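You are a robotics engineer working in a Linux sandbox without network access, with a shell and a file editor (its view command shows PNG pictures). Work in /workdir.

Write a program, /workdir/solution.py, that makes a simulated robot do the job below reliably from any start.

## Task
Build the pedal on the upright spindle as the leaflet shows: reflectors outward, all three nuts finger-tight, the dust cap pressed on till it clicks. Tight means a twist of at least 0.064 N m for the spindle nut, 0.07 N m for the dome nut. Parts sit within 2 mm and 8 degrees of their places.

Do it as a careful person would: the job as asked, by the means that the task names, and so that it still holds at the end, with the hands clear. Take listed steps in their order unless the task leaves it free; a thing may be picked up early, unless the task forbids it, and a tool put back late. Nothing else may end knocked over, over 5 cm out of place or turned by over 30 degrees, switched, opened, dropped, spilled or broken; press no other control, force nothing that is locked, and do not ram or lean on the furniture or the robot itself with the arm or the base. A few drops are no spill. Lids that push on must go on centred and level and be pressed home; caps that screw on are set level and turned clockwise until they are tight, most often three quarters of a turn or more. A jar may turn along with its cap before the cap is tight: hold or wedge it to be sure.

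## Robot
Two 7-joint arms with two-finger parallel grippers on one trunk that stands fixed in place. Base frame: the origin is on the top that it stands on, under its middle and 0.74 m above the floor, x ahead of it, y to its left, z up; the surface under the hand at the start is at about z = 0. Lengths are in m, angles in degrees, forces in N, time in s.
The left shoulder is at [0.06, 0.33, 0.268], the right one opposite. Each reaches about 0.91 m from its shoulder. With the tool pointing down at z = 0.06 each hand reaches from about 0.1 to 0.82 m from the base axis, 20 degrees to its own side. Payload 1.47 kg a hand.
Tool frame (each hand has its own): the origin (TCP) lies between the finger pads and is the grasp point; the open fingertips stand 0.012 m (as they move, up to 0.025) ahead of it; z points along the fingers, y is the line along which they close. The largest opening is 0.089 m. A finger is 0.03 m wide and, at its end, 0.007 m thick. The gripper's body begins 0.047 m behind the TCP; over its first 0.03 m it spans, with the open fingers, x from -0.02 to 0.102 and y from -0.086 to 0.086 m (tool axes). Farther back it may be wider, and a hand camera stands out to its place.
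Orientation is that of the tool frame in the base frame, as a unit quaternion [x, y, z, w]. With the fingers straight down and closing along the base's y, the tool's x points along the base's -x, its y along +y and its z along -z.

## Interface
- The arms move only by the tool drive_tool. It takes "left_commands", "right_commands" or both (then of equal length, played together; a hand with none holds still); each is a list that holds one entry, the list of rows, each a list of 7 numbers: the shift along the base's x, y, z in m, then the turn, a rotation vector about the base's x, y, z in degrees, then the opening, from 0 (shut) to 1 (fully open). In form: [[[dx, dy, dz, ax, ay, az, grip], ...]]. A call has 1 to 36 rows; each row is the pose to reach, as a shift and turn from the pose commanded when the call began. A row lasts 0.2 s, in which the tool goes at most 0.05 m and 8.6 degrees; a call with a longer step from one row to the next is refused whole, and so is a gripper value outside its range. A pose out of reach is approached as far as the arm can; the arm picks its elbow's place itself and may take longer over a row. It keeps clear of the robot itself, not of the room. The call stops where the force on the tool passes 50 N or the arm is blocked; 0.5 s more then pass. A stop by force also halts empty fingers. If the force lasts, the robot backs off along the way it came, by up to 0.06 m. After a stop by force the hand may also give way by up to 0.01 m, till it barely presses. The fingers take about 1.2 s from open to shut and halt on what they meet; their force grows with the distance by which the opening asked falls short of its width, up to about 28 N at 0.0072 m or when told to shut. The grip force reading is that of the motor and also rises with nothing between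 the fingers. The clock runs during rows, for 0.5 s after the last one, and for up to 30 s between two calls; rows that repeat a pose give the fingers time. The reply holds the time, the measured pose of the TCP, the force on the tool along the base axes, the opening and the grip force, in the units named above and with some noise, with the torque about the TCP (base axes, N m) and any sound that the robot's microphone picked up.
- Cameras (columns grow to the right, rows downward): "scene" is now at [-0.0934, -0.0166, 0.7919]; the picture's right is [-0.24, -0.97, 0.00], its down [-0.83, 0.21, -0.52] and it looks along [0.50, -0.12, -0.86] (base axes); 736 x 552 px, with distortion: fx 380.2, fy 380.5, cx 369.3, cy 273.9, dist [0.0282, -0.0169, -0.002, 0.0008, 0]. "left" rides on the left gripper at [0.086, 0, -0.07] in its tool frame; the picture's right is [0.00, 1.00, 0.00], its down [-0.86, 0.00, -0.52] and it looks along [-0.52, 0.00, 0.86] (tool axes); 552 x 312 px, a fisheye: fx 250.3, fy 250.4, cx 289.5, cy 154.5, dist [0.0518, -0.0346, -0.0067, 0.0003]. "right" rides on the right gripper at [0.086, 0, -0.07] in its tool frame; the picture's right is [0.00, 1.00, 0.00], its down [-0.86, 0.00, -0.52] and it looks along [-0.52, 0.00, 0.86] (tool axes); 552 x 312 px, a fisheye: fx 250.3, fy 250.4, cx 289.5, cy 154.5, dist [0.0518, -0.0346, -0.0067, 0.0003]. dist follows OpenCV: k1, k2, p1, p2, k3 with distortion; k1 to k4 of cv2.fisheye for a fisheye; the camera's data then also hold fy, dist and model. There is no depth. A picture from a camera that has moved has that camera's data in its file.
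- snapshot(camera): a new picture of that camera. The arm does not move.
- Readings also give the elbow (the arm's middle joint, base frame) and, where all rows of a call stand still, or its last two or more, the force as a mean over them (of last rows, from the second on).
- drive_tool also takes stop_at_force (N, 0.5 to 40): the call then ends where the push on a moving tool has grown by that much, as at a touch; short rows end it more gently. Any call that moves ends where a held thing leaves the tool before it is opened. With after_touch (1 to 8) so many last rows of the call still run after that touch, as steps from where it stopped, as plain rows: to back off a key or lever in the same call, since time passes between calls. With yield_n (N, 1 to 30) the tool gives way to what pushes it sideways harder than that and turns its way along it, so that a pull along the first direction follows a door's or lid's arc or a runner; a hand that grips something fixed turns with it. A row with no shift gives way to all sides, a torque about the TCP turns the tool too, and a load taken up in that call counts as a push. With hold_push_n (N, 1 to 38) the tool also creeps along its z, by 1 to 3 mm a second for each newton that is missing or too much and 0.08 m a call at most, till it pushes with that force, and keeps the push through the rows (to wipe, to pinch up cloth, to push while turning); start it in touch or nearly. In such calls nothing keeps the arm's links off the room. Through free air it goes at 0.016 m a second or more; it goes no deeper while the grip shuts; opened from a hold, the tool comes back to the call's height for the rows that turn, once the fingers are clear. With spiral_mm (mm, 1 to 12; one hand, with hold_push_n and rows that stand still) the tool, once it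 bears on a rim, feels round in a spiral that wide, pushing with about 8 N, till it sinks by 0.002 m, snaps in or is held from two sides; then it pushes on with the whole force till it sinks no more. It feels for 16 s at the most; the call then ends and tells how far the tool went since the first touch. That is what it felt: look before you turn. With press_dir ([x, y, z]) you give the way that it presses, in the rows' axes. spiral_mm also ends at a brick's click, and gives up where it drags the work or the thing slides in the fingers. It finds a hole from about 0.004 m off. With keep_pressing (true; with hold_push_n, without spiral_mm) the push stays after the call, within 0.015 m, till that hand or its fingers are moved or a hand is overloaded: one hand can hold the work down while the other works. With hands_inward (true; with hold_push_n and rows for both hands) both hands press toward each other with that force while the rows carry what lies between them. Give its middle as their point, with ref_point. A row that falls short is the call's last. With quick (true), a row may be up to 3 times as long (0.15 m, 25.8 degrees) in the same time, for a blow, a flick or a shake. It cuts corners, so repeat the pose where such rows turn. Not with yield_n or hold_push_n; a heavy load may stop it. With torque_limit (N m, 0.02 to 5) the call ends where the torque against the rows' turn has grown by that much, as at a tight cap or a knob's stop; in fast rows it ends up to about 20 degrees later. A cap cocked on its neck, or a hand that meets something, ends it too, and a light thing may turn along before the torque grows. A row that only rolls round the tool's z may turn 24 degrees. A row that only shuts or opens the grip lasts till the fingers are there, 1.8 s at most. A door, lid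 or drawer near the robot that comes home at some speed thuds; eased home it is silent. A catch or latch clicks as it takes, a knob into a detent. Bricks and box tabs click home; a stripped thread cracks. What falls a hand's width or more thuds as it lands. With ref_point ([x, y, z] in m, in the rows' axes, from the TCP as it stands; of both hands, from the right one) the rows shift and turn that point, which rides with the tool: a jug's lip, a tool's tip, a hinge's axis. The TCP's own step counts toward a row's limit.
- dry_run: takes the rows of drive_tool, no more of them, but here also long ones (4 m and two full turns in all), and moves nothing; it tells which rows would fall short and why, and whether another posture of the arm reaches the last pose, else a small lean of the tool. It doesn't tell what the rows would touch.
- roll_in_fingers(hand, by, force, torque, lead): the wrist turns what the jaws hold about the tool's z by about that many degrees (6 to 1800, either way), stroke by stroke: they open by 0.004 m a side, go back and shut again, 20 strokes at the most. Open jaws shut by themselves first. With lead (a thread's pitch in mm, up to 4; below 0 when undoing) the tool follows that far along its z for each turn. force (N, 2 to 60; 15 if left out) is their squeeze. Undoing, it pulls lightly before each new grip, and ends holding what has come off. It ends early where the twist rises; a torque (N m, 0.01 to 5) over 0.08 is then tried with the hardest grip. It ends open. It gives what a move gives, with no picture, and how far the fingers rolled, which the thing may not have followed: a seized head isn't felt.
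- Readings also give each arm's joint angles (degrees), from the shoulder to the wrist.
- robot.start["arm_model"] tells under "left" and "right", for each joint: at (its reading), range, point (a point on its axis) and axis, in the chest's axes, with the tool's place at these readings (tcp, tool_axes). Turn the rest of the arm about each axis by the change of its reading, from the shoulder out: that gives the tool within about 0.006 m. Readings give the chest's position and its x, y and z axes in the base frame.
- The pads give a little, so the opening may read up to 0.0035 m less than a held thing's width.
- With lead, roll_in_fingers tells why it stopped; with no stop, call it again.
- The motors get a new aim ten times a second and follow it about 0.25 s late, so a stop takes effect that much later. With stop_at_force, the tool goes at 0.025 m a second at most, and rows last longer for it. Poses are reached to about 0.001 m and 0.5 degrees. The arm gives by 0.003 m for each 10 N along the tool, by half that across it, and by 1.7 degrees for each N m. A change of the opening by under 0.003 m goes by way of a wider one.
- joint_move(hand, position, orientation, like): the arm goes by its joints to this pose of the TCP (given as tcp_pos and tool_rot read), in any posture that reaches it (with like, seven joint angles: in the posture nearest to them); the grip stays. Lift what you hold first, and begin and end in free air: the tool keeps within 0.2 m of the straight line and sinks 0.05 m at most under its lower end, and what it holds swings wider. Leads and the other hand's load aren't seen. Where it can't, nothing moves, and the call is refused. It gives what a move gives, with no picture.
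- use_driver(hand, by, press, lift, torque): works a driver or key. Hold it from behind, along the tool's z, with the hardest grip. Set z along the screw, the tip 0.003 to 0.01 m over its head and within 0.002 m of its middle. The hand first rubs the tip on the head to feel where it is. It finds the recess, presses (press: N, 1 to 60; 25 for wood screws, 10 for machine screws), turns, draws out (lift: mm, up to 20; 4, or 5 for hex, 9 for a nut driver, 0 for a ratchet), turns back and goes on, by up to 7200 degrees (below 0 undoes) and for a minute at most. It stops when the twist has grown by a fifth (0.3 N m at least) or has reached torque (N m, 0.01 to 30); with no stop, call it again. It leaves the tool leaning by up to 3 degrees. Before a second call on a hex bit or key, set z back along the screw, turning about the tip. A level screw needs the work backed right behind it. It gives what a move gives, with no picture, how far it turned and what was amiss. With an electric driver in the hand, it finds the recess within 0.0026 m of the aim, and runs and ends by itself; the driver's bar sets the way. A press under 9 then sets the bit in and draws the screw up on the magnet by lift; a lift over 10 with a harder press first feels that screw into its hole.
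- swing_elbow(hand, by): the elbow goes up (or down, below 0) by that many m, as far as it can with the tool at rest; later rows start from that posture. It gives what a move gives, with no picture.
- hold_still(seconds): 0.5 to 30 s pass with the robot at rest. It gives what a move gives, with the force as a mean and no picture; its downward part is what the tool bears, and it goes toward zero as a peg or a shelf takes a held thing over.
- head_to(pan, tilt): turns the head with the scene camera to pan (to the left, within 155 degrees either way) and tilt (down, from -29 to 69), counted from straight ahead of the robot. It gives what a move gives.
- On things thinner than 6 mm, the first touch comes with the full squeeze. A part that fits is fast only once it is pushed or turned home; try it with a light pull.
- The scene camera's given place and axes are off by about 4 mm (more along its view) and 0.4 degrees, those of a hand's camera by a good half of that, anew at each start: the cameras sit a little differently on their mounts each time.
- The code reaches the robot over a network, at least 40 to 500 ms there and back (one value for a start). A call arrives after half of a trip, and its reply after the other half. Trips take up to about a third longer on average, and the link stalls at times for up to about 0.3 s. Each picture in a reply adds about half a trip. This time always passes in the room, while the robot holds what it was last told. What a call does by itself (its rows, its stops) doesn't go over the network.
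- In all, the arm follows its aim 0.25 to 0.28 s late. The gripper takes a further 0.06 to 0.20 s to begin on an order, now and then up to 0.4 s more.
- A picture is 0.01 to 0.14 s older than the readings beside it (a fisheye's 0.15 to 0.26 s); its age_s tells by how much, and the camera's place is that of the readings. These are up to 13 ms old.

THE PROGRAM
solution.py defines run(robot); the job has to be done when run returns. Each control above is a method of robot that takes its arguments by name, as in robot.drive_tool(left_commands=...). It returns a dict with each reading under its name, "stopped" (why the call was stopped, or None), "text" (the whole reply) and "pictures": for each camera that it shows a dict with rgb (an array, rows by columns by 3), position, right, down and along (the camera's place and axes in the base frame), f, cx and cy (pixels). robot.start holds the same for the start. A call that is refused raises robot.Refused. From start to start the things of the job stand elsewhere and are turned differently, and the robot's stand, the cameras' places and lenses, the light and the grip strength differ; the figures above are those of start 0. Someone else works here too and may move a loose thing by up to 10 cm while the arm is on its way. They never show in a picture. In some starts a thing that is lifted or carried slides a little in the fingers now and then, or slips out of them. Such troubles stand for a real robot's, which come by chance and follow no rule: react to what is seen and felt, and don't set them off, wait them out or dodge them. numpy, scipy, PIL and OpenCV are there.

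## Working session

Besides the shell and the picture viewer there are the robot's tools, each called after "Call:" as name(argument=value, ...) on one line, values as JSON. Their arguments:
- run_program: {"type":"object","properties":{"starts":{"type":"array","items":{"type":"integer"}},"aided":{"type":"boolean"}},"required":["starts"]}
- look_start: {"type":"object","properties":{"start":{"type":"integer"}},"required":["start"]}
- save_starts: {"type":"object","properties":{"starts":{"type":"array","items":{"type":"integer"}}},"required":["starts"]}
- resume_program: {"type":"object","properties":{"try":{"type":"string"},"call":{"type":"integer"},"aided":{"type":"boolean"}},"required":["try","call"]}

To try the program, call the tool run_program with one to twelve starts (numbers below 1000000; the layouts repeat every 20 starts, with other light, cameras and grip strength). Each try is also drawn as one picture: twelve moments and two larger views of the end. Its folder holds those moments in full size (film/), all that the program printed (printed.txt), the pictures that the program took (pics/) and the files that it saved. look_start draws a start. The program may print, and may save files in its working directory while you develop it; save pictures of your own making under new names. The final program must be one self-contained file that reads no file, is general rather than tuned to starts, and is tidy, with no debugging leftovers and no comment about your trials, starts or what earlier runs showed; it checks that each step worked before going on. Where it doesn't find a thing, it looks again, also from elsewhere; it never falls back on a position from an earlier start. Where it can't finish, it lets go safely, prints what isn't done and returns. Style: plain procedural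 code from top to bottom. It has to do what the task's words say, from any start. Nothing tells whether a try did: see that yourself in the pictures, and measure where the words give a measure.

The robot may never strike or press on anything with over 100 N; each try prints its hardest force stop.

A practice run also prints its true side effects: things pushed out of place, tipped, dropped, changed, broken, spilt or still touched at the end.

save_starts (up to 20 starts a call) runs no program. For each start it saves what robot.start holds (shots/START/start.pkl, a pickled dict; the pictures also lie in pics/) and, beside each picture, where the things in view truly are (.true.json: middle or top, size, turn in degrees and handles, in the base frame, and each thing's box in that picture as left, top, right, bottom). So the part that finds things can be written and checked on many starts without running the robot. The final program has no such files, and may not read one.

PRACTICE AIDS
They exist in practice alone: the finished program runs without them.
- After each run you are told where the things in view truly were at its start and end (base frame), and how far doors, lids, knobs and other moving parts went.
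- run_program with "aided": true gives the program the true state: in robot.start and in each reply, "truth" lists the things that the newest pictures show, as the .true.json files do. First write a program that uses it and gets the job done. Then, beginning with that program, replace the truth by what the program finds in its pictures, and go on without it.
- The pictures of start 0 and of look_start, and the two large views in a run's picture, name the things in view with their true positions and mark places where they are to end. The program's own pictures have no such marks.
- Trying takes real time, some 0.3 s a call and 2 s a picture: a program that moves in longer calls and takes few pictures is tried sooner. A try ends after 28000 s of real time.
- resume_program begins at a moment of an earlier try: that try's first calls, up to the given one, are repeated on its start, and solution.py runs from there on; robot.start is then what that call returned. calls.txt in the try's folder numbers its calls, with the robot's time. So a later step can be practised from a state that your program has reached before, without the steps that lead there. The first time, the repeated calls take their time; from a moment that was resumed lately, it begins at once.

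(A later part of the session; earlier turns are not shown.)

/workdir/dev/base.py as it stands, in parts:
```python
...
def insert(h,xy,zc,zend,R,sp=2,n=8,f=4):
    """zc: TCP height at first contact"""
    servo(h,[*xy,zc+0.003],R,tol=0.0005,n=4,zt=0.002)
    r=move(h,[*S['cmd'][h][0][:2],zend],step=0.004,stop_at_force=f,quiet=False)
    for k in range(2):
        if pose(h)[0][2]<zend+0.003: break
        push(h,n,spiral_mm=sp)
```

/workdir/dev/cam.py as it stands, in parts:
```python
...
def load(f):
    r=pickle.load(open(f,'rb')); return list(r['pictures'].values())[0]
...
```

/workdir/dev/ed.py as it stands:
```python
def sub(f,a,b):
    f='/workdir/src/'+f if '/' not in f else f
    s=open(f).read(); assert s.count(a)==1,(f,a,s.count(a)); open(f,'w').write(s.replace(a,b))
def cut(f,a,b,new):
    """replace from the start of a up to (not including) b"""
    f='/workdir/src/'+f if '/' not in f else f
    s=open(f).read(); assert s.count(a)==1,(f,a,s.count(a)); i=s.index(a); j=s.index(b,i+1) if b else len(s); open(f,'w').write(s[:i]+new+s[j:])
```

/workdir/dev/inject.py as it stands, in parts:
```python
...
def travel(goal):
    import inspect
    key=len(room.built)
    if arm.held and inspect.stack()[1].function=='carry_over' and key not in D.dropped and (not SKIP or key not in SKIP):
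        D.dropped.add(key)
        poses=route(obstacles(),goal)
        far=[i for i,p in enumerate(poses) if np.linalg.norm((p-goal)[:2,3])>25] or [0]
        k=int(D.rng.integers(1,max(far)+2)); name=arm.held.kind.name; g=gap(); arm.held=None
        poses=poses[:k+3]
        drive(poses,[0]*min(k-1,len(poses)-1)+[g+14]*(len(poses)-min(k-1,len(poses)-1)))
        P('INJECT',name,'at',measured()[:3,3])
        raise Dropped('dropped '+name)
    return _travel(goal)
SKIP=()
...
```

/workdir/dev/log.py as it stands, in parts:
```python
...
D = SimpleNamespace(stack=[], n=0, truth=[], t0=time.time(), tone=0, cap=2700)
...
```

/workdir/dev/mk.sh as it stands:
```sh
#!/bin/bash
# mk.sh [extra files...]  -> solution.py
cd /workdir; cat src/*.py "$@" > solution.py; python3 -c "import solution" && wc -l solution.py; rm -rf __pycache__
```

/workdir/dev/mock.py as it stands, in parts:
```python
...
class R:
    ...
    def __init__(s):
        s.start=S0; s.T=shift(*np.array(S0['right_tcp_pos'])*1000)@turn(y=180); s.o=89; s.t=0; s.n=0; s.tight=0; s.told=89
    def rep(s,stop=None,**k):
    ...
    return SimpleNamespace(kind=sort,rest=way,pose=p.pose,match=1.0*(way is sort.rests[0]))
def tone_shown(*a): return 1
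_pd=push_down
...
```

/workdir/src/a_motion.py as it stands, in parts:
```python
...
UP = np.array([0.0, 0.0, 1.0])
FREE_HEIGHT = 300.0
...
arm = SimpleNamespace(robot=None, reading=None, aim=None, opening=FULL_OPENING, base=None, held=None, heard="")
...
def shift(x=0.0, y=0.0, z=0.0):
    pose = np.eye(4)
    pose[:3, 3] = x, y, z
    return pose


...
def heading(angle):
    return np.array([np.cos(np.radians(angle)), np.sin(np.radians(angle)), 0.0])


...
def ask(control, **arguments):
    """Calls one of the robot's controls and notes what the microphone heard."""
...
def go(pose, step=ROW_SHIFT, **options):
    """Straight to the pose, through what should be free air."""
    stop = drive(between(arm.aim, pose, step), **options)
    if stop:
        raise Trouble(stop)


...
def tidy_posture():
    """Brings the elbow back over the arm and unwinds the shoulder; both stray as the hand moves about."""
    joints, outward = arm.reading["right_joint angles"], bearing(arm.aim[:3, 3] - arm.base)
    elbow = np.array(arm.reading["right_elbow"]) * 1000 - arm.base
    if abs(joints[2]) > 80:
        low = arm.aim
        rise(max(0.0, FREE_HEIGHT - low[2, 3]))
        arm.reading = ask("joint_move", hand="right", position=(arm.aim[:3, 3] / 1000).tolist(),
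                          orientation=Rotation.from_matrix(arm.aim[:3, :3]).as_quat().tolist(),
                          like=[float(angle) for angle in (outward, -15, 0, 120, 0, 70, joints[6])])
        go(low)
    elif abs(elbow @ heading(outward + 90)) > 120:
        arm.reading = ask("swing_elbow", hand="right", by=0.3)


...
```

Call:
run_program(starts=[12], aided=true)

```text
start 12: the program ran to its end; ended at 37 s after 22 calls; force stops 0; side effects: none; picture: runs/034_start12/film.png
truly, at the start (base frame, m): large bearing middle [0.286, 0.009, 0.025], turned -90.0 degrees; pedal barrel middle [0.158, -0.063, 0.042], turned 132.0 degrees; small bearing middle [0.286, -0.059, 0.025], turned -90.0 degrees; brass washer middle [0.346, 0.009, 0.023], turned -90.0 degrees; pedal end plate middle [0.342, -0.34, 0.019], turned -90.0 degrees; rubber tread middle [0.177, -0.261, 0.031], turned 90.0 degrees; amber reflector middle [0.396, -0.372, 0.041], turned 0.0 degrees; rubber tread middle [0.287, -0.448, 0.031], turned -154.0 degrees; amber reflector middle [0.396, -0.308, 0.041], turned 0.0 degrees; spindle nut middle [0.346, -0.059, 0.025], turned -90.0 degrees; dust cap middle [0.195, -0.14, 0.01], turned 86.0 degrees; dome nut middle [0.194, -0.207, 0.007], turned 44.0 degrees; dome nut middle [0.25, -0.19, 0.007], turned -24.0 degrees; spoke guard middle [0.451, 0.11, 0.077], turned -90.0 degrees; shiny twenty-eight-tooth sprocket middle [0.403, 0.11, 0.065], turned -90.0 degrees; leaflet middle [0.447, -0.71, 0.133], turned -90.0 degrees
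truly, at the end (base frame, m): large bearing middle [0.286, 0.009, 0.025], turned -90.0 degrees; pedal barrel middle [0.158, -0.063, 0.042], turned 132.0 degrees; small bearing middle [0.286, -0.059, 0.025], turned -90.0 degrees; brass washer middle [0.346, 0.009, 0.023], turned -90.0 degrees; pedal end plate middle [0.342, -0.34, 0.019], turned -90.0 degrees; rubber tread middle [0.177, -0.261, 0.031], turned 90.0 degrees; amber reflector middle [0.396, -0.372, 0.041], turned 0.0 degrees; rubber tread middle [0.287, -0.448, 0.031], turned -154.0 degrees; amber reflector middle [0.396, -0.308, 0.041], turned 0.0 degrees; spindle nut middle [0.346, -0.059, 0.025], turned -90.0 degrees; dust cap middle [0.195, -0.14, 0.01], turned 86.0 degrees; dome nut middle [0.194, -0.207, 0.007], turned 44.0 degrees; dome nut middle [0.25, -0.19, 0.007], turned -24.0 degrees; leaflet middle [0.59, -0.215, 0.133], turned -89.0 degrees; peg board middle [0.374, -0.34, 0.012], turned -90.0 degrees; peg board middle [0.358, -0.025, 0.019], turned -90.0 degrees
start 2.8 [ 460. -483.  330.] yaw 0 [-67. -14.  40. 111.   9.  80. 151.] 
a 5.5 [ 350. -200.  251.] yaw 60 [-29. -44.  42. 140.  28.  77. 118.] 
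-90 0 roll -85 [  0.   0.  -0.  -0.   0. 210.   1.] ok
-120 0 roll -55 [  0.   0.  -0.  -0.   0. 180.   1.] ok
-32 0 roll -143 [  0.   0.  -0.  -0.   0. 268.   1.] ok
0 0 roll -175 [  0.   0.  -0.  -0.   0. 300.   1.] ok
0 20 roll -175 [  0.   0.  -0.  49. -85. 280.   1.] ok
10 -30 roll 175 [  0.   0.  -0.  18. -25. -49.   1.] ok
-20 45 roll -155 [   0.    0.   -0.   50. -137.  227.    1.] ok
b 10.7 [ 350. -200.  299.] yaw -180 [ -0. -34.  19. 134.  10.  78.  13.] 
wound 14.9 [ 350. -200.  300.] yaw -180 [ 144.   47. -138.  132.   29.   87.   -7.] 
low 15.9 [ 350. -201.  220.] yaw -180 [ 145.   47. -132.  144.   35.   76.   -8.] 
tidy 23.8 [ 351. -199.  220.] yaw -180 [  0. -31.  21. 145.  12.  65.  13.] 
up 24.9 [ 350. -199.  299.] yaw -180 [  0. -34.  18. 134.  10.  78.  13.] 
wound 28.4 [ 351. -200.  299.] yaw -180 [-111.   40.  147.  133.  -20.   82.   45.] 
low 29.5 [ 351. -199.  219.] yaw -180 [-112.   38.  142.  144.  -24.   69.   45.] 
tidy 35.9 [ 351. -199.  219.] yaw -180 [ 31. -29.  -6. 146.  -3.  64.  27.] 
up 36.9 [ 350. -199.  299.] yaw -180 [ 31. -32.  -5. 134.  -3.  77.  27.]
```

```bash
cd /workdir; export OMP_NUM_THREADS=1 OPENBLAS_NUM_THREADS=1; cat /tmp/o0; python3 - <<'E'
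import sys,pickle; sys.path.insert(0,'dev')
from ed import *
cut('a_motion.py',"        low = arm.aim\n","        arm.reading = ask(\"joint_move\"",'''        low = arm.aim
        above = shift(z=max(0.0, FREE_HEIGHT - low[2, 3])) @ low
        far_from_all = shift(*arm.base + 330 * heading(outward) + 400 * UP - low[:3, 3]) @ low
        go(above)
        go(far_from_all)
''')
sub('a_motion.py',"        go(low)\n","        go(above)\n        go(low)\n")
keys={n:tuple(round(v,2) for v in pickle.load(open(f'shots/{n}/start.pkl','rb'))['right_tcp_pos']) for n in range(20)}
assert len(set(keys.values()))==20
s=open('dev/inject.py').read()
s=s.replace("key not in D.dropped and (not SKIP or key not in SKIP)","key not in D.dropped and key in D.drop")
s+='''
KEYS=%r
_run2=run
def run(robot):
    global STEPS,square_pedal,is_latched
    n=min(KEYS,key=lambda n:np.linalg.norm(np.array(KEYS[n])-robot.start['right_tcp_pos']))
    steps,drop=PLANS[n]
    STEPS=[STEPS[i] for i in steps]; D.drop=[steps.index(i) for i in drop]
    if 9 not in steps: square_pedal=lambda:0
    if 12 not in steps: is_latched=lambda:True
    _run2(robot)
A=([0,1,2,3,4,12],[0,1,2,3,4,12]); B=([0,1,2,5,6,7,8,9],[1,5,7,8,9])
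'''%keys
open('dev/inject.py','w').write(s)
E
echo "PLANS={13:A,10:A,8:B,11:B}" > dev/plan.py; dev/mk.sh dev/log.py; python3 dev/mock.py | tail -5; dev/mk.sh dev/log.py dev/inject.py dev/plan.py; cp -r src bak/src_035
```

```text
2314 solution.py
  File "<string>", line 777, in colour_map
AttributeError: 'types.SimpleNamespace' object has no attribute 'colour'

60 END real 2 cpu 3
60 calls 61
2366 solution.py
```

```bash
cd /workdir; export OMP_NUM_THREADS=1 OPENBLAS_NUM_THREADS=1; sed -i 's/^def tone_shown(\*a): return 1/def tone_shown(*a): return 1\ndef examine_freely(*a): return []/' dev/mock.py; dev/mk.sh dev/log.py; python3 dev/mock.py | tail -5; dev/mk.sh dev/log.py dev/inject.py dev/plan.py; cat /tmp/o0
```

```text
2314 solution.py
1399 Trying again: the pedal doesn't stay square to the stand.
1452 Trying again: the pedal doesn't stay square to the stand.
1455 Not done: dust cap, because the dust cap could not be fitted.
1458 END real 52 cpu 52
1458 calls 1458
2366 solution.py
```

Call:
run_program(starts=[13,10,8,11], aided=true)

```text
start 13: the program ran to its end; ended at 3594 s after 2634 calls; force stops 0; side effects: rear lamp leaflet was pushed out of place; pedal cap is still touched; picture: runs/035_start13/film.png
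truly, at the start (base frame, m): large bearing middle [0.195, 0.05, 0.025], turned -91.0 degrees; pedal barrel middle [0.031, -0.155, 0.042], turned -51.0 degrees; small bearing middle [0.194, -0.018, 0.025], turned -91.0 degrees; brass washer middle [0.255, 0.048, 0.023], turned -91.0 degrees; pedal end plate middle [0.224, -0.301, 0.019], turned -93.0 degrees; rubber tread middle [0.406, -0.377, 0.031], turned 30.0 degrees; amber reflector middle [0.277, -0.335, 0.041], turned -3.0 degrees; rubber tread middle [0.363, -0.179, 0.031], turned 64.0 degrees; amber reflector middle [0.28, -0.271, 0.041], turned -3.0 degrees; spindle nut middle [0.254, -0.02, 0.025], turned -91.0 degrees; dust cap middle [0.309, -0.165, 0.01], turned -128.0 degrees; dome nut middle [0.324, -0.096, 0.007], turned 60.0 degrees; dome nut middle [0.324, -0.256, 0.017], turned 119.0 degrees; leaflet middle [0.505, -0.108, 0.133], turned -91.0 degrees; spoke guard middle [0.351, 0.16, 0.077], turned -90.0 degrees; shiny twenty-eight-tooth sprocket middle [0.303, 0.16, 0.065], turned -90.0 degrees
truly, at the end (base frame, m): 
hing beside the small bearing.
1748 Trying again: a finger met something beside the small bearing.
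1934 Trying again: a finger met something beside the small bearing.
1934 Trying again: the small bearing could not be picked up.
1982 Trying again: a finger met something beside the small bearing.
2018 Trying again: a finger met something beside the small bearing.
2059 Trying again: a finger met something beside the small bearing.
2089 Trying again: a finger met something beside the small bearing.
2129 Trying again: a finger met something beside the small bearing.
2171 Trying again: a finger met something beside the small bearing.
2202 Trying again: a finger met something beside the small bearing.
2202 Trying again: the small bearing could not be picked up.
2250 Trying again: a finger met something beside the small bearing.
2298 Trying again: the fingers missed the small bearing.
2340 Trying again: a finger met something beside the small bearing.
2369 Trying again: a finger met something beside the small bearing.
2410 Trying again: a finger met something beside the small bearing.
2452 Trying again: a finger met something beside the small bearing.
2492 Trying again: a finger met something beside the small bearing.
2492 Trying again: the small bearing could not be picked up.
2501 STEP FAILED small bearing the small bearing could not be fitted [([0.036, -0.385, 0.008], -118.0, 90)]
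2552 Trying again: dropped washer.
2730 Trying again: dropped spindle nut.
3200 Trying again: dropped dust cap.
3459 Trying again: the dust cap sticks on its way down.
3594 ution.py", line 1836, in slide_down
    middle = middle + 0.1 * side_force()
                            ~~~~~~~~~~^^
  File "solution.py", line 1820, in side_force
    drive([arm.aim] * 3)
    ~~~~~^^^^^^^^^^^^^^^
  File "solution.py", line 2302, in drive
    r=_drive2(poses,openings,**k)
  File "solution.py", line 2281, in drive
    was=arm.opening; r=_drive(poses,openings,**k)
                       ~~~~~~^^^^^^^^^^^^^^^^^^^^
  File "solution.py", line 175, in drive
    arm.reading = ask("drive_tool", right_commands=[rows], **options)
                  ~~~^^^^^^^^^^^^^^^^^^^^^^^^^^^^^^^^^^^^^^^^^^^^^^^^
  File "solution.py", line 101, in ask
    reply = getattr(arm.robot, control)(**arguments)
  File "solution.py", line 2239, in f
    if time.time()-D.t0>D.cap: raise SystemError('dev time cap')
                               ^^^^^^^^^^^^^^^^^^^^^^^^^^^^^^^^^
SystemError: dev time cap

3594 END real 2700 cpu 447

start 10: the program ran to its end; ended at 3405 s after 2535 calls; force stops 0; side effects: rear lamp leaflet was pushed out of place; picture: runs/035_start10/film.png
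truly, at the start (base frame, m): large bearing middle [0.095, 0.058, 0.025], turned -80.0 degrees; pedal barrel middle [0.339, 0.019, 0.042], turned 35.0 degrees; small bearing middle [0.108, -0.009, 0.025], turned -80.0 degrees; brass washer middle [0.154, 0.069, 0.023], turned -80.0 degrees; pedal end plate middle [0.221, -0.277, 0.019], turned -91.0 degrees; rubber tread middle [0.386, -0.08, 0.031], turned -107.0 degrees; amber reflector middle [0.274, -0.31, 0.041], turned -1.0 degrees; rubber tread middle [0.073, -0.189, 0.031], turned 9.0 degrees; amber reflector middle [0.275, -0.246, 0.041], turned -1.0 degrees; spindle nut middle [0.167, 0.002, 0.025], turned -80.0 degrees; dust cap middle [0.333, -0.09, 0.01], turned -53.0 degrees; dome nut middle [0.147, -0.099, 0.007], turned 155.0 degrees; dome nut middle [0.392, -0.128, 0.007], turned -121.0 degrees; spoke guard middle [0.351, 0.21, 0.077], turned -90.0 degrees; shiny twenty-eight-tooth sprocket middle [0.303, 0.21, 0.065], turned -90.0 degrees; leaflet middle [0.53, -0.056, 0.133], turned -92.0 degrees
truly, at the end (base frame, m): large bearing middle [0.127, 0.018, 0.013], turned -84.0 degrees; pedal barrel middle [0.248, -0.08, 0.072], turned -90.0 degrees; small bearing middle [0.112, -0.002, 0.018], turned -27.0 degrees; brass washer middle [0.239, -0.049, 0.043], turned -76.0 degrees; pedal end plate middle [0.221, -0.276, 0.019], turned -89.0 degrees; rubber tread middle [0.386, -0.08, 0.031], turned -107.0 degrees; amber reflector middle [0.275, -0.307, 0.041], turned 1.0 degrees; rubber tread middle [0.073, -0.189, 0.031], turned 9.0 degrees; amber reflector middle [0.275, -0.243, 0.041], turned 1.0 degrees; spindle nut middle [0.164, -0.001, 0.025], turned -79.0 degrees; dust cap middle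 [0.333, -0.09, 0.01], turned -53.0 degrees; dome nut middle [0.147, -0.099, 0.007], turned 155.0 degrees; dome nut middle [0.392, -0.128, 0.007], turned -121.0 degrees; peg board middle [0.253, -0.275, 0.012], turned -89.0 degrees; peg board middle [0.169, 0.035, 0.019], turned -79.0 degrees; sprocket spacer middle [0.221, 0.332, 0.027], turned -90.0 degrees
bearing could not be picked up.
2479 Trying again: the fingers missed the small bearing.
2518 Trying again: the fingers missed the small bearing.
2562 Trying again: the fingers missed the small bearing.
2597 Trying again: the fingers missed the small bearing.
2640 Trying again: the fingers missed the small bearing.
2679 Trying again: the fingers missed the small bearing.
2721 Trying again: the fingers missed the small bearing.
2721 Trying again: the small bearing could not be picked up.
2759 Trying again: the fingers missed the small bearing.
2791 Trying again: the fingers missed the small bearing.
2836 Trying again: the fingers missed the small bearing.
2874 Trying again: the fingers missed the small bearing.
2911 Trying again: the fingers missed the small bearing.
2950 Trying again: the fingers missed the small bearing.
2990 Trying again: the fingers missed the small bearing.
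2990 Trying again: the small bearing could not be picked up.
3018 Trying again: the small bearing is not where it was.
3059 Trying again: the fingers missed the small bearing.
3098 Trying again: the fingers missed the small bearing.
3128 Trying again: the small bearing is not where it was.
3163 Trying again: the fingers missed the small bearing.
3201 Trying again: the fingers missed the small bearing.
3241 Trying again: a finger met something beside the small bearing.
3241 Trying again: the small bearing could not be picked up.
3248 STEP FAILED small bearing the small bearing could not be fitted [([0.112, -0.002, 0.018], -27.0, 90)]
3283 Trying again: dropped washer.
3405  views_from_above(SURVEY)
  File "solution.py", line 1274, in views_from_above
    drive(way_across(arm.aim, hand_pose([x, y, FREE_HEIGHT], yaw)))
    ~~~~~^^^^^^^^^^^^^^^^^^^^^^^^^^^^^^^^^^^^^^^^^^^^^^^^^^^^^^^^^^
  File "solution.py", line 2302, in drive
    r=_drive2(poses,openings,**k)
  File "solution.py", line 2281, in drive
    was=arm.opening; r=_drive(poses,openings,**k)
                       ~~~~~~^^^^^^^^^^^^^^^^^^^^
  File "solution.py", line 175, in drive
    arm.reading = ask("drive_tool", right_commands=[rows], **options)
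                  ~~~^^^^^^^^^^^^^^^^^^^^^^^^^^^^^^^^^^^^^^^^^^^^^^^^
  File "solution.py", line 101, in ask
    reply = getattr(arm.robot, control)(**arguments)
  File "solution.py", line 2239, in f
    if time.time()-D.t0>D.cap: raise SystemError('dev time cap')
                               ^^^^^^^^^^^^^^^^^^^^^^^^^^^^^^^^^
SystemError: dev time cap

3405 END real 2700 cpu 578

start 8: the program ran to its end; ended at 3146 s after 2254 calls; force stops 0; side effects: none; picture: runs/035_start8/film.png
truly, at the start (base frame, m): large bearing middle [0.312, 0.047, 0.025], turned -91.0 degrees; pedal barrel middle [0.473, -0.026, 0.052], turned 59.0 degrees; small bearing middle [0.311, -0.021, 0.025], turned -91.0 degrees; brass washer middle [0.372, 0.045, 0.023], turned -91.0 degrees; pedal end plate middle [0.317, -0.257, 0.019], turned -108.0 degrees; rubber tread middle [0.426, -0.136, 0.031], turned 162.0 degrees; amber reflector middle [0.359, -0.304, 0.041], turned -18.0 degrees; rubber tread middle [0.488, -0.291, 0.012], turned -8.0 degrees; amber reflector middle [0.379, -0.243, 0.041], turned -18.0 degrees; spindle nut middle [0.371, -0.023, 0.025], turned -91.0 degrees; dust cap middle [0.241, -0.128, 0.01], turned 140.0 degrees; dome nut middle [0.186, -0.092, 0.007], turned 100.0 degrees; dome nut middle [0.487, -0.201, 0.007], turned 167.0 degrees; spoke guard middle [0.451, 0.16, 0.077], turned -90.0 degrees; peg board middle [0.348, -0.267, 0.012], turned -108.0 degrees; shiny twenty-eight-tooth sprocket middle [0.403, 0.16, 0.065], turned -90.0 degrees
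truly, at the end (base frame, m): large bearing middle [0.348, -0.13, 0.039], turned -100.0 degrees; pedal barrel middle [0.348, -0.129, 0.078], turned 90.0 degrees; small bearing middle [0.348, -0.13, 0.118], turned -124.0 degrees; brass washer middle [0.372, 0.045, 0.023], turned -91.0 degrees; pedal end plate middle [0.349, -0.129, 0.109], turned -90.0 degrees; rubber tread middle [0.348, -0.101, 0.077], turned 91.0 degrees; amber reflector middle [0.348, -0.092, 0.076], turned 91.0 degrees; rubber tread middle [0.348, -0.158, 0.077], turned -88.0 degrees; amber reflector middle [0.348, -0.166, 0.076], turned -88.0 degrees; spindle nut middle [0.371, -0.023, 0.025], turned -91.0 degrees; dust cap middle [0.241, -0.128, 0.01], turned 140.0 degrees; dome nut middle [0.186, -0.092, 0.007], turned 100.0 degrees; dome nut middle [0.487, -0.201, 0.007], turned 167.0 degrees; peg board middle [0.346, -0.268, 0.012], turned -109.0 degrees; peg board middle [0.383, 0.011, 0.019], turned -91.0 degrees; lockring middle [0.253, 0.45, 0.007], turned -90.0 degrees
256 Trying again: dropped barrel.
541 Trying again: dropped tread.
922 Trying again: the tread sticks on its way down.
1445 Trying again: dropped reflector.
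1676 Trying again: dropped reflector.
1941 Trying again: the reflector finds no way on.
2405 Trying again: the reflector slipped out of the fingers.
2560 Trying again: the fingers missed the reflector.
2704 Trying again: the hand fell short.
2902 Trying again: dropped end plate.
3140 The pedal is built.
3145 END real 2490 cpu 307

start 11: the program ran to its end; ended at 2033 s after 1679 calls; force stops 0; side effects: none; picture: runs/035_start11/film.png
truly, at the start (base frame, m): large bearing middle [0.286, 0.059, 0.025], turned -90.0 degrees; pedal barrel middle [0.439, -0.172, 0.042], turned 54.0 degrees; small bearing middle [0.286, -0.009, 0.025], turned -90.0 degrees; brass washer middle [0.346, 0.059, 0.023], turned -90.0 degrees; pedal end plate middle [0.218, -0.316, 0.019], turned -75.0 degrees; rubber tread middle [0.265, -0.148, 0.012], turned -75.0 degrees; amber reflector middle [0.279, -0.333, 0.041], turned 15.0 degrees; rubber tread middle [0.408, -0.083, 0.031], turned -169.0 degrees; amber reflector middle [0.262, -0.271, 0.041], turned 15.0 degrees; spindle nut middle [0.346, -0.009, 0.025], turned -90.0 degrees; dust cap middle [0.537, 0.106, 0.01], turned -155.0 degrees; dome nut middle [0.475, -0.407, 0.007], turned 61.0 degrees; dome nut middle [0.284, -0.077, 0.007], turned 39.0 degrees; spoke guard middle [0.451, 0.16, 0.077], turned -90.0 degrees; shiny twenty-eight-tooth sprocket middle [0.403, 0.16, 0.065], turned -90.0 degrees; shiny sixteen-tooth sprocket middle [0.354, 0.16, 0.041], turned -90.0 degrees
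truly, at the end (base frame, m): large bearing middle [0.348, -0.13, 0.039], turned -101.0 degrees; pedal barrel middle [0.348, -0.129, 0.078], turned 91.0 degrees; small bearing middle [0.348, -0.13, 0.118], turned -123.0 degrees; brass washer middle [0.346, 0.059, 0.023], turned -90.0 degrees; pedal end plate middle [0.349, -0.129, 0.109], turned -88.0 degrees; rubber tread middle [0.347, -0.1, 0.077], turned 90.0 degrees; amber reflector middle [0.347, -0.092, 0.076], turned 91.0 degrees; rubber tread middle [0.349, -0.158, 0.077], turned -90.0 degrees; amber reflector middle [0.349, -0.167, 0.076], turned 89.0 degrees; spindle nut middle [0.346, -0.009, 0.025], turned -90.0 degrees; dust cap middle [0.537, 0.106, 0.01], turned -155.0 degrees; dome nut middle [0.475, -0.407, 0.007], turned 61.0 degrees; dome nut middle [0.284, -0.077, 0.007], turned 39.0 degrees; peg board middle [0.358, 0.025, 0.019], turned -90.0 degrees; lockring middle [0.253, 0.45, 0.007], turned -90.0 degrees; axle end cap middle [0.253, 0.37, 0.01], turned -90.0 degrees
287 Trying again: dropped barrel.
826 Trying again: dropped tread.
1108 Trying again: dropped reflector.
1362 Trying again: the fingers missed the reflector.
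1391 Trying again: the fingers missed the reflector.
1454 Trying again: dropped reflector.
1846 Trying again: dropped end plate.
2028 The pedal is built.
2033 END real 1748 cpu 324
```

```bash
cd /workdir; cat /tmp/o0; python3 dev/sum.py 035_start13 035_start10 035_start8 035_start11 | cut -c1-420
```

```text
025_start10 35 154s  | barrel r1 0.60 d1 t72 | tread r1 0.72 d0 t81 | small bearing r1 0.57 d137 t0 | dome nut r1 0.65 d555 t0 MISSING []
== 035_start13
115 large_bearing: INJECT !dropped large bearing@183 take_stock
263 large_bearing: in0 sl1 [lar p-0 m1.40 t2.1 r-0.3]
347 barrel: put_down INJECT !dropped barrel@447 take_stock close:L
580 barrel: close:L !a finger met something beside the barrel@631 close:L put_down close:L put_down close:L put_down in0 sl0 [bar p-89 m1.00 t1.2 r0.1]
886 small_bearing: thud INJECT !dropped small bearing@917 take_stock close:L
1036 small_bearing: close:L !the small bearing is not where it was@1066 close:L drag !the hand can't get at the small bearing@1085
1090 small_bearing: close:L !the small bearing is not where it was@1118 close:L !the small bearing is not where it was@1141 close:L !the small bearing is not where it was@1173 close:L !the small bearing is not where it was@1194 close:L !the small bearing is not where it was@1221 close:L !a finger met something beside the small bearing@1255 close:L !a finger met something beside the small bearing@1295 !the small beari
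1302 small_bearing: close:L !a finger met something beside the small bearing@1333 close:L !the small bearing is not where it was@1364 close:L !the small bearing is not where it was@1387 close:L !a finger met something beside the small bearing@1423 close:L !a finger met something beside the small bearing@1456 close:L !the small bearing is not where it was@1491 close:L !a finger met something beside the small bearing@1
1533 small_bearing: close:L !a finger met something beside the small bearing@1566 close:L !a finger met something beside the small bearing@1608 close:L !a finger met something beside the small bearing@1639 close:L !the small bearing is not where it was@1676 close:L !a finger met something beside the small bearing@1710 close:L !a finger met something beside the small bearing@1748 close:NOT search close:NOT search clos
1943 small_bearing: close:L !a finger met something beside the small bearing@1981 close:L !a finger met something beside the small bearing@2018 close:L !a finger met something beside the small bearing@2059 close:L !a finger met something beside the small bearing@2088 close:L !a finger met something beside the small bearing@2129 close:L !a finger met something beside the small bearing@2171 close:L !a finger met someth
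2210 small_bearing: close:L !a finger met something beside the small bearing@2250 !the fingers missed the small bearing@2297 close:L !a finger met something beside the small bearing@2340 close:L !a finger met something beside the small bearing@2369 close:L !a finger met something beside the small bearing@2410 close:L !a finger met something beside the small bearing@2451 close:L !a finger met something beside the smal
2502 washer: INJECT !dropped washer@2551 take_stock
2629 washer: in1 sl0 [was p-90 m0.73 t1.6 r-0.2]
2700 spindle_nut: thud INJECT !dropped spindle nut@2730 take_stock
2849 spindle_nut: drag put_down [spi p-58 m0.73 t1.7 r0.2]
3152 dust_cap: INJECT !dropped dust cap@3200 take_stock
3278 dust_cap: close:L drag !the dust cap sticks on its way down@3458 put_down
3474 dust_cap:
== 035_start10
105 large_bearing: thud INJECT !dropped large bearing@177 take_stock
255 large_bearing: close:NOT search close:L drag !the hand can't get at the large bearing@372
378 large_bearing: close:L drag !the hand can't get at the large bearing@398
403 large_bearing: close:L drag !the hand can't get at the large bearing@423
428 large_bearing: close:NOT search close:NOT search close:L drag !the hand can't get at the large bearing@616
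620 large_bearing: close:L drag !the hand can't get at the large bearing@639
643 large_bearing: close:L drag !the hand can't get at the large bearing@661
666 barrel: thud INJECT !dropped barrel@715 take_stock close:L
835 barrel: close:L !a finger met something beside the barrel@879 close:L !the barrel slipped out of the fingers@919 take_stock close:L
1047 barrel: close:L put_down !the robot refused a call (it found no way there; n@1106 put_down !the robot refused a call (it found no way there; n@1112 thud take_stock close:L
1249 barrel: close:L put_down in0 sl0 [bar p89 m0.97 t1.5 r-2.8]
1408 small_bearing: !the fingers missed the small bearing@1445 !a finger met something beside the small bearing@1476 !the fingers missed the small bearing@1516 !the fingers missed the small bearing@1552 !the fingers missed the small bearing@1585 !the fingers missed the small bearing@1620 !the fingers missed the small bearing@1650 !the small bearing could not be picked up@1650
1652 small_bearing: !the fingers missed the small bearing@1688 !the fingers missed the small bearing@1723 !the fingers missed the small bearing@1756 !the fingers missed the small bearing@1791 !the fingers missed the small bearing@1826 !the fingers missed the small bearing@1857 !the fingers missed the small bearing@1891 !the small bearing could not be picked up@1891
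1894 small_bearing: !the fingers missed the small bearing@1929 !the fingers missed the small bearing@1964 !the fingers missed the small bearing@1998 !the fingers missed the small bearing@2031 !the fingers missed the small bearing@2065 !the fingers missed the small bearing@2098 !the fingers missed the small bearing@2139 !the small bearing could not be picked up@2139
2145 small_bearing: !the fingers missed the small bearing@2182 !the fingers missed the small bearing@2225 !the fingers missed the small bearing@2261 !the fingers missed the small bearing@2298 !the fingers missed the small bearing@2349 !the fingers missed the small bearing@2402 !the fingers missed the small bearing@2436 !the small bearing could not be picked up@2436
2438 small_bearing: !the fingers missed the small bearing@2478 !the fingers missed the small bearing@2517 !the fingers missed the small bearing@2562 !the fingers missed the small bearing@2597 !the fingers missed the small bearing@2639 !the fingers missed the small bearing@2679 !the fingers missed the small bearing@2721 !the small bearing could not be picked up@2721
2725 small_bearing: !the fingers missed the small bearing@2758 !the fingers missed the small bearing@2791 !the fingers missed the small bearing@2836 !the fingers missed the small bearing@2874 !the fingers missed the small bearing@2910 !the fingers missed the small bearing@2949 !the fingers missed the small bearing@2990 !the small bearing could not be picked up@2990
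2995 small_bearing: !the small bearing is not where it was@3017 !the fingers missed the small bearing@3058 !the fingers missed the small bearing@3098 !the small bearing is not where it was@3128 !the fingers missed the small bearing@3163 !the fingers missed the small bearing@3201 !a finger met something beside the small bearing@3241 !the small bearing could not be picked up@3241
3250 washer: thud INJECT !dropped washer@3282 take_stock [was ABSENT p89 m0.26 t1.5 r-0.8] [was ABSENT p89 m0.28 t1.5 r-1.2]
3386 washer: search take_stock
== 035_start8
111 large_bearing: in0 sl0 [lar p0 m1.36 t1.9 r-0.1]
213 barrel: INJECT !dropped barrel@255 take_stock
333 barrel: in0 sl0 [bar p89 m1.17 t1.5 r0.6]
430 small_bearing: in0 sl0 mend_small_bearing push_down [sma p89 m0.74 t1.3 r0.4]
504 tread: INJECT !dropped tread@541 take_stock
624 tread: close:L put_down close:L put_down in0 !the tread sticks on its way down@922 put_down
938 tread: close:L put_down SLIDE[-2.1, 0.1, 11.8][-0.2, -0.4, 0.2] close:L SLIDE[-0.5, -0.0, 1.0][0.0, -11.2, -0.0] put_down close:L put_down in2 sl16 in6 [tre p89 m0.88 t2.0 r0.0 y-0.5]
1287 tread: in0 sl6 [tre p86 m0.83 t2.2 r-0.7 y2.5]
1395 reflector: [tre p86 m0.88 t2.4 r-0.1 y0.0] INJECT !dropped reflector@1445 take_stock
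1521 reflector: [tre p86 m0.89 t2.4 r-0.5 y0.0] in2 sl0 [ref p86 m1.07 t2.0 r-0.5]
1621 reflector: [tre p86 m0.92 t2.1 r-0.2 y2.3] INJECT !dropped reflector@1676 take_stock
1759 reflector: [tre p86 m0.91 t2.4 r-0.2 y2.3] !the reflector finds no way on@1941 put_down thud !the reflector slipped out of the fingers@1948 take_stock
2031 reflector: [tre p85 m0.92 t2.4 r-0.4 y2.6] close:L in13 sl0 [ref ABSENT p85 m0.27 t2.4 r1.2] [ref ABSENT p85 m0.28 t2.4 r2.9] take_stock
2285 reflector: [tre p85 m0.87 t2.4 r-0.2 y1.7] close:L drag close:L put_down !the reflector slipped out of the fingers@2405 take_stock
2488 reflector: [tre p85 m0.85 t2.3 r-0.3 y1.7] close:L !the fingers missed the reflector@2559 close:L drag close:L !the hand fell short@2704 put_down
2722 reflector: [tre p85 m0.86 t2.2 r-0.5 y2.1] close:L in2 sl0 [ref p85 m0.99 t2.2 r-0.3]
2841 end_plate: [tre p85 m1.04 t2.0 r-0.2 y1.0] [tre p85 m0.96 t2.1 r-0.1 y2.6] INJECT !dropped end plate@2902 take_stock
2984 end_plate: [tre p85 m0.98 t2.1 r-0.6 y-0.4] [tre p86 m0.93 t2.3 r-0.2 y0.4] in3 sl1 push_down [end p86 m0.76 t1.5 r-0.3] square_pedal turn_by [end p89 m0.81 t1.5 r-0.2]
== 035_start11
 put_down
183 large_bearing: in0 sl0 [lar p0 m1.36 t2.1 r0.0]
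247 barrel: thud INJECT !dropped barrel@287 take_stock close:L
401 barrel: close:L put_down close:L put_down in0 sl0 [bar p-89 m1.19 t1.4 r0.0]
584 small_bearing: in5 sl1 mend_small_bearing push_down [sma p-89 m0.97 t1.8 r1.5] mend_small_bearing push_down [sma p-89 m0.98 t1.8 r0.5]
691 tread: close:NOT search close:L put_down INJECT !dropped tread@826 take_stock
895 tread: in0 sl0 [tre p-88 m1.12 t2.1 r-0.3 y-0.4]
971 tread: in0 sl6 [tre p-88 m1.04 t2.4 r-0.4 y-0.7]
1062 reflector: [tre p-88 m1.04 t2.4 r-0.3 y-0.0] INJECT !dropped reflector@1108 take_stock
1174 reflector: [tre p-88 m0.93 t2.4 r-0.5 y-0.7] in1 sl0 [ref p-88 m1.12 t1.3 r-0.6]
1260 reflector: [tre p-88 m0.94 t2.4 r-0.5 y-0.1] close:L put_down close:L !the fingers missed the reflector@1361 close:L !the fingers missed the reflector@1391 close:L INJECT !dropped reflector@1453 take_stock
1521 reflector: [tre p-88 m0.92 t2.4 r-0.6 y-0.3] close:L drag close:L put_down close:L in3 sl0 [ref p-88 m1.56 t2.0 r-0.8]
1729 end_plate: [tre p-88 m1.05 t2.3 r-0.3 y0.4] [tre p-88 m0.99 t2.1 r-0.5 y-1.0] put_down INJECT !dropped end plate@1846 take_stock
1918 end_plate: [tre p-88 m1.06 t2.4 r-0.2 y-0.9] [tre p-89 m1.00 t2.0 r-0.3 y-0.4] in1 sl0 push_down [end p-88 m0.79 t1.5 r-1.1] square_pedal
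```

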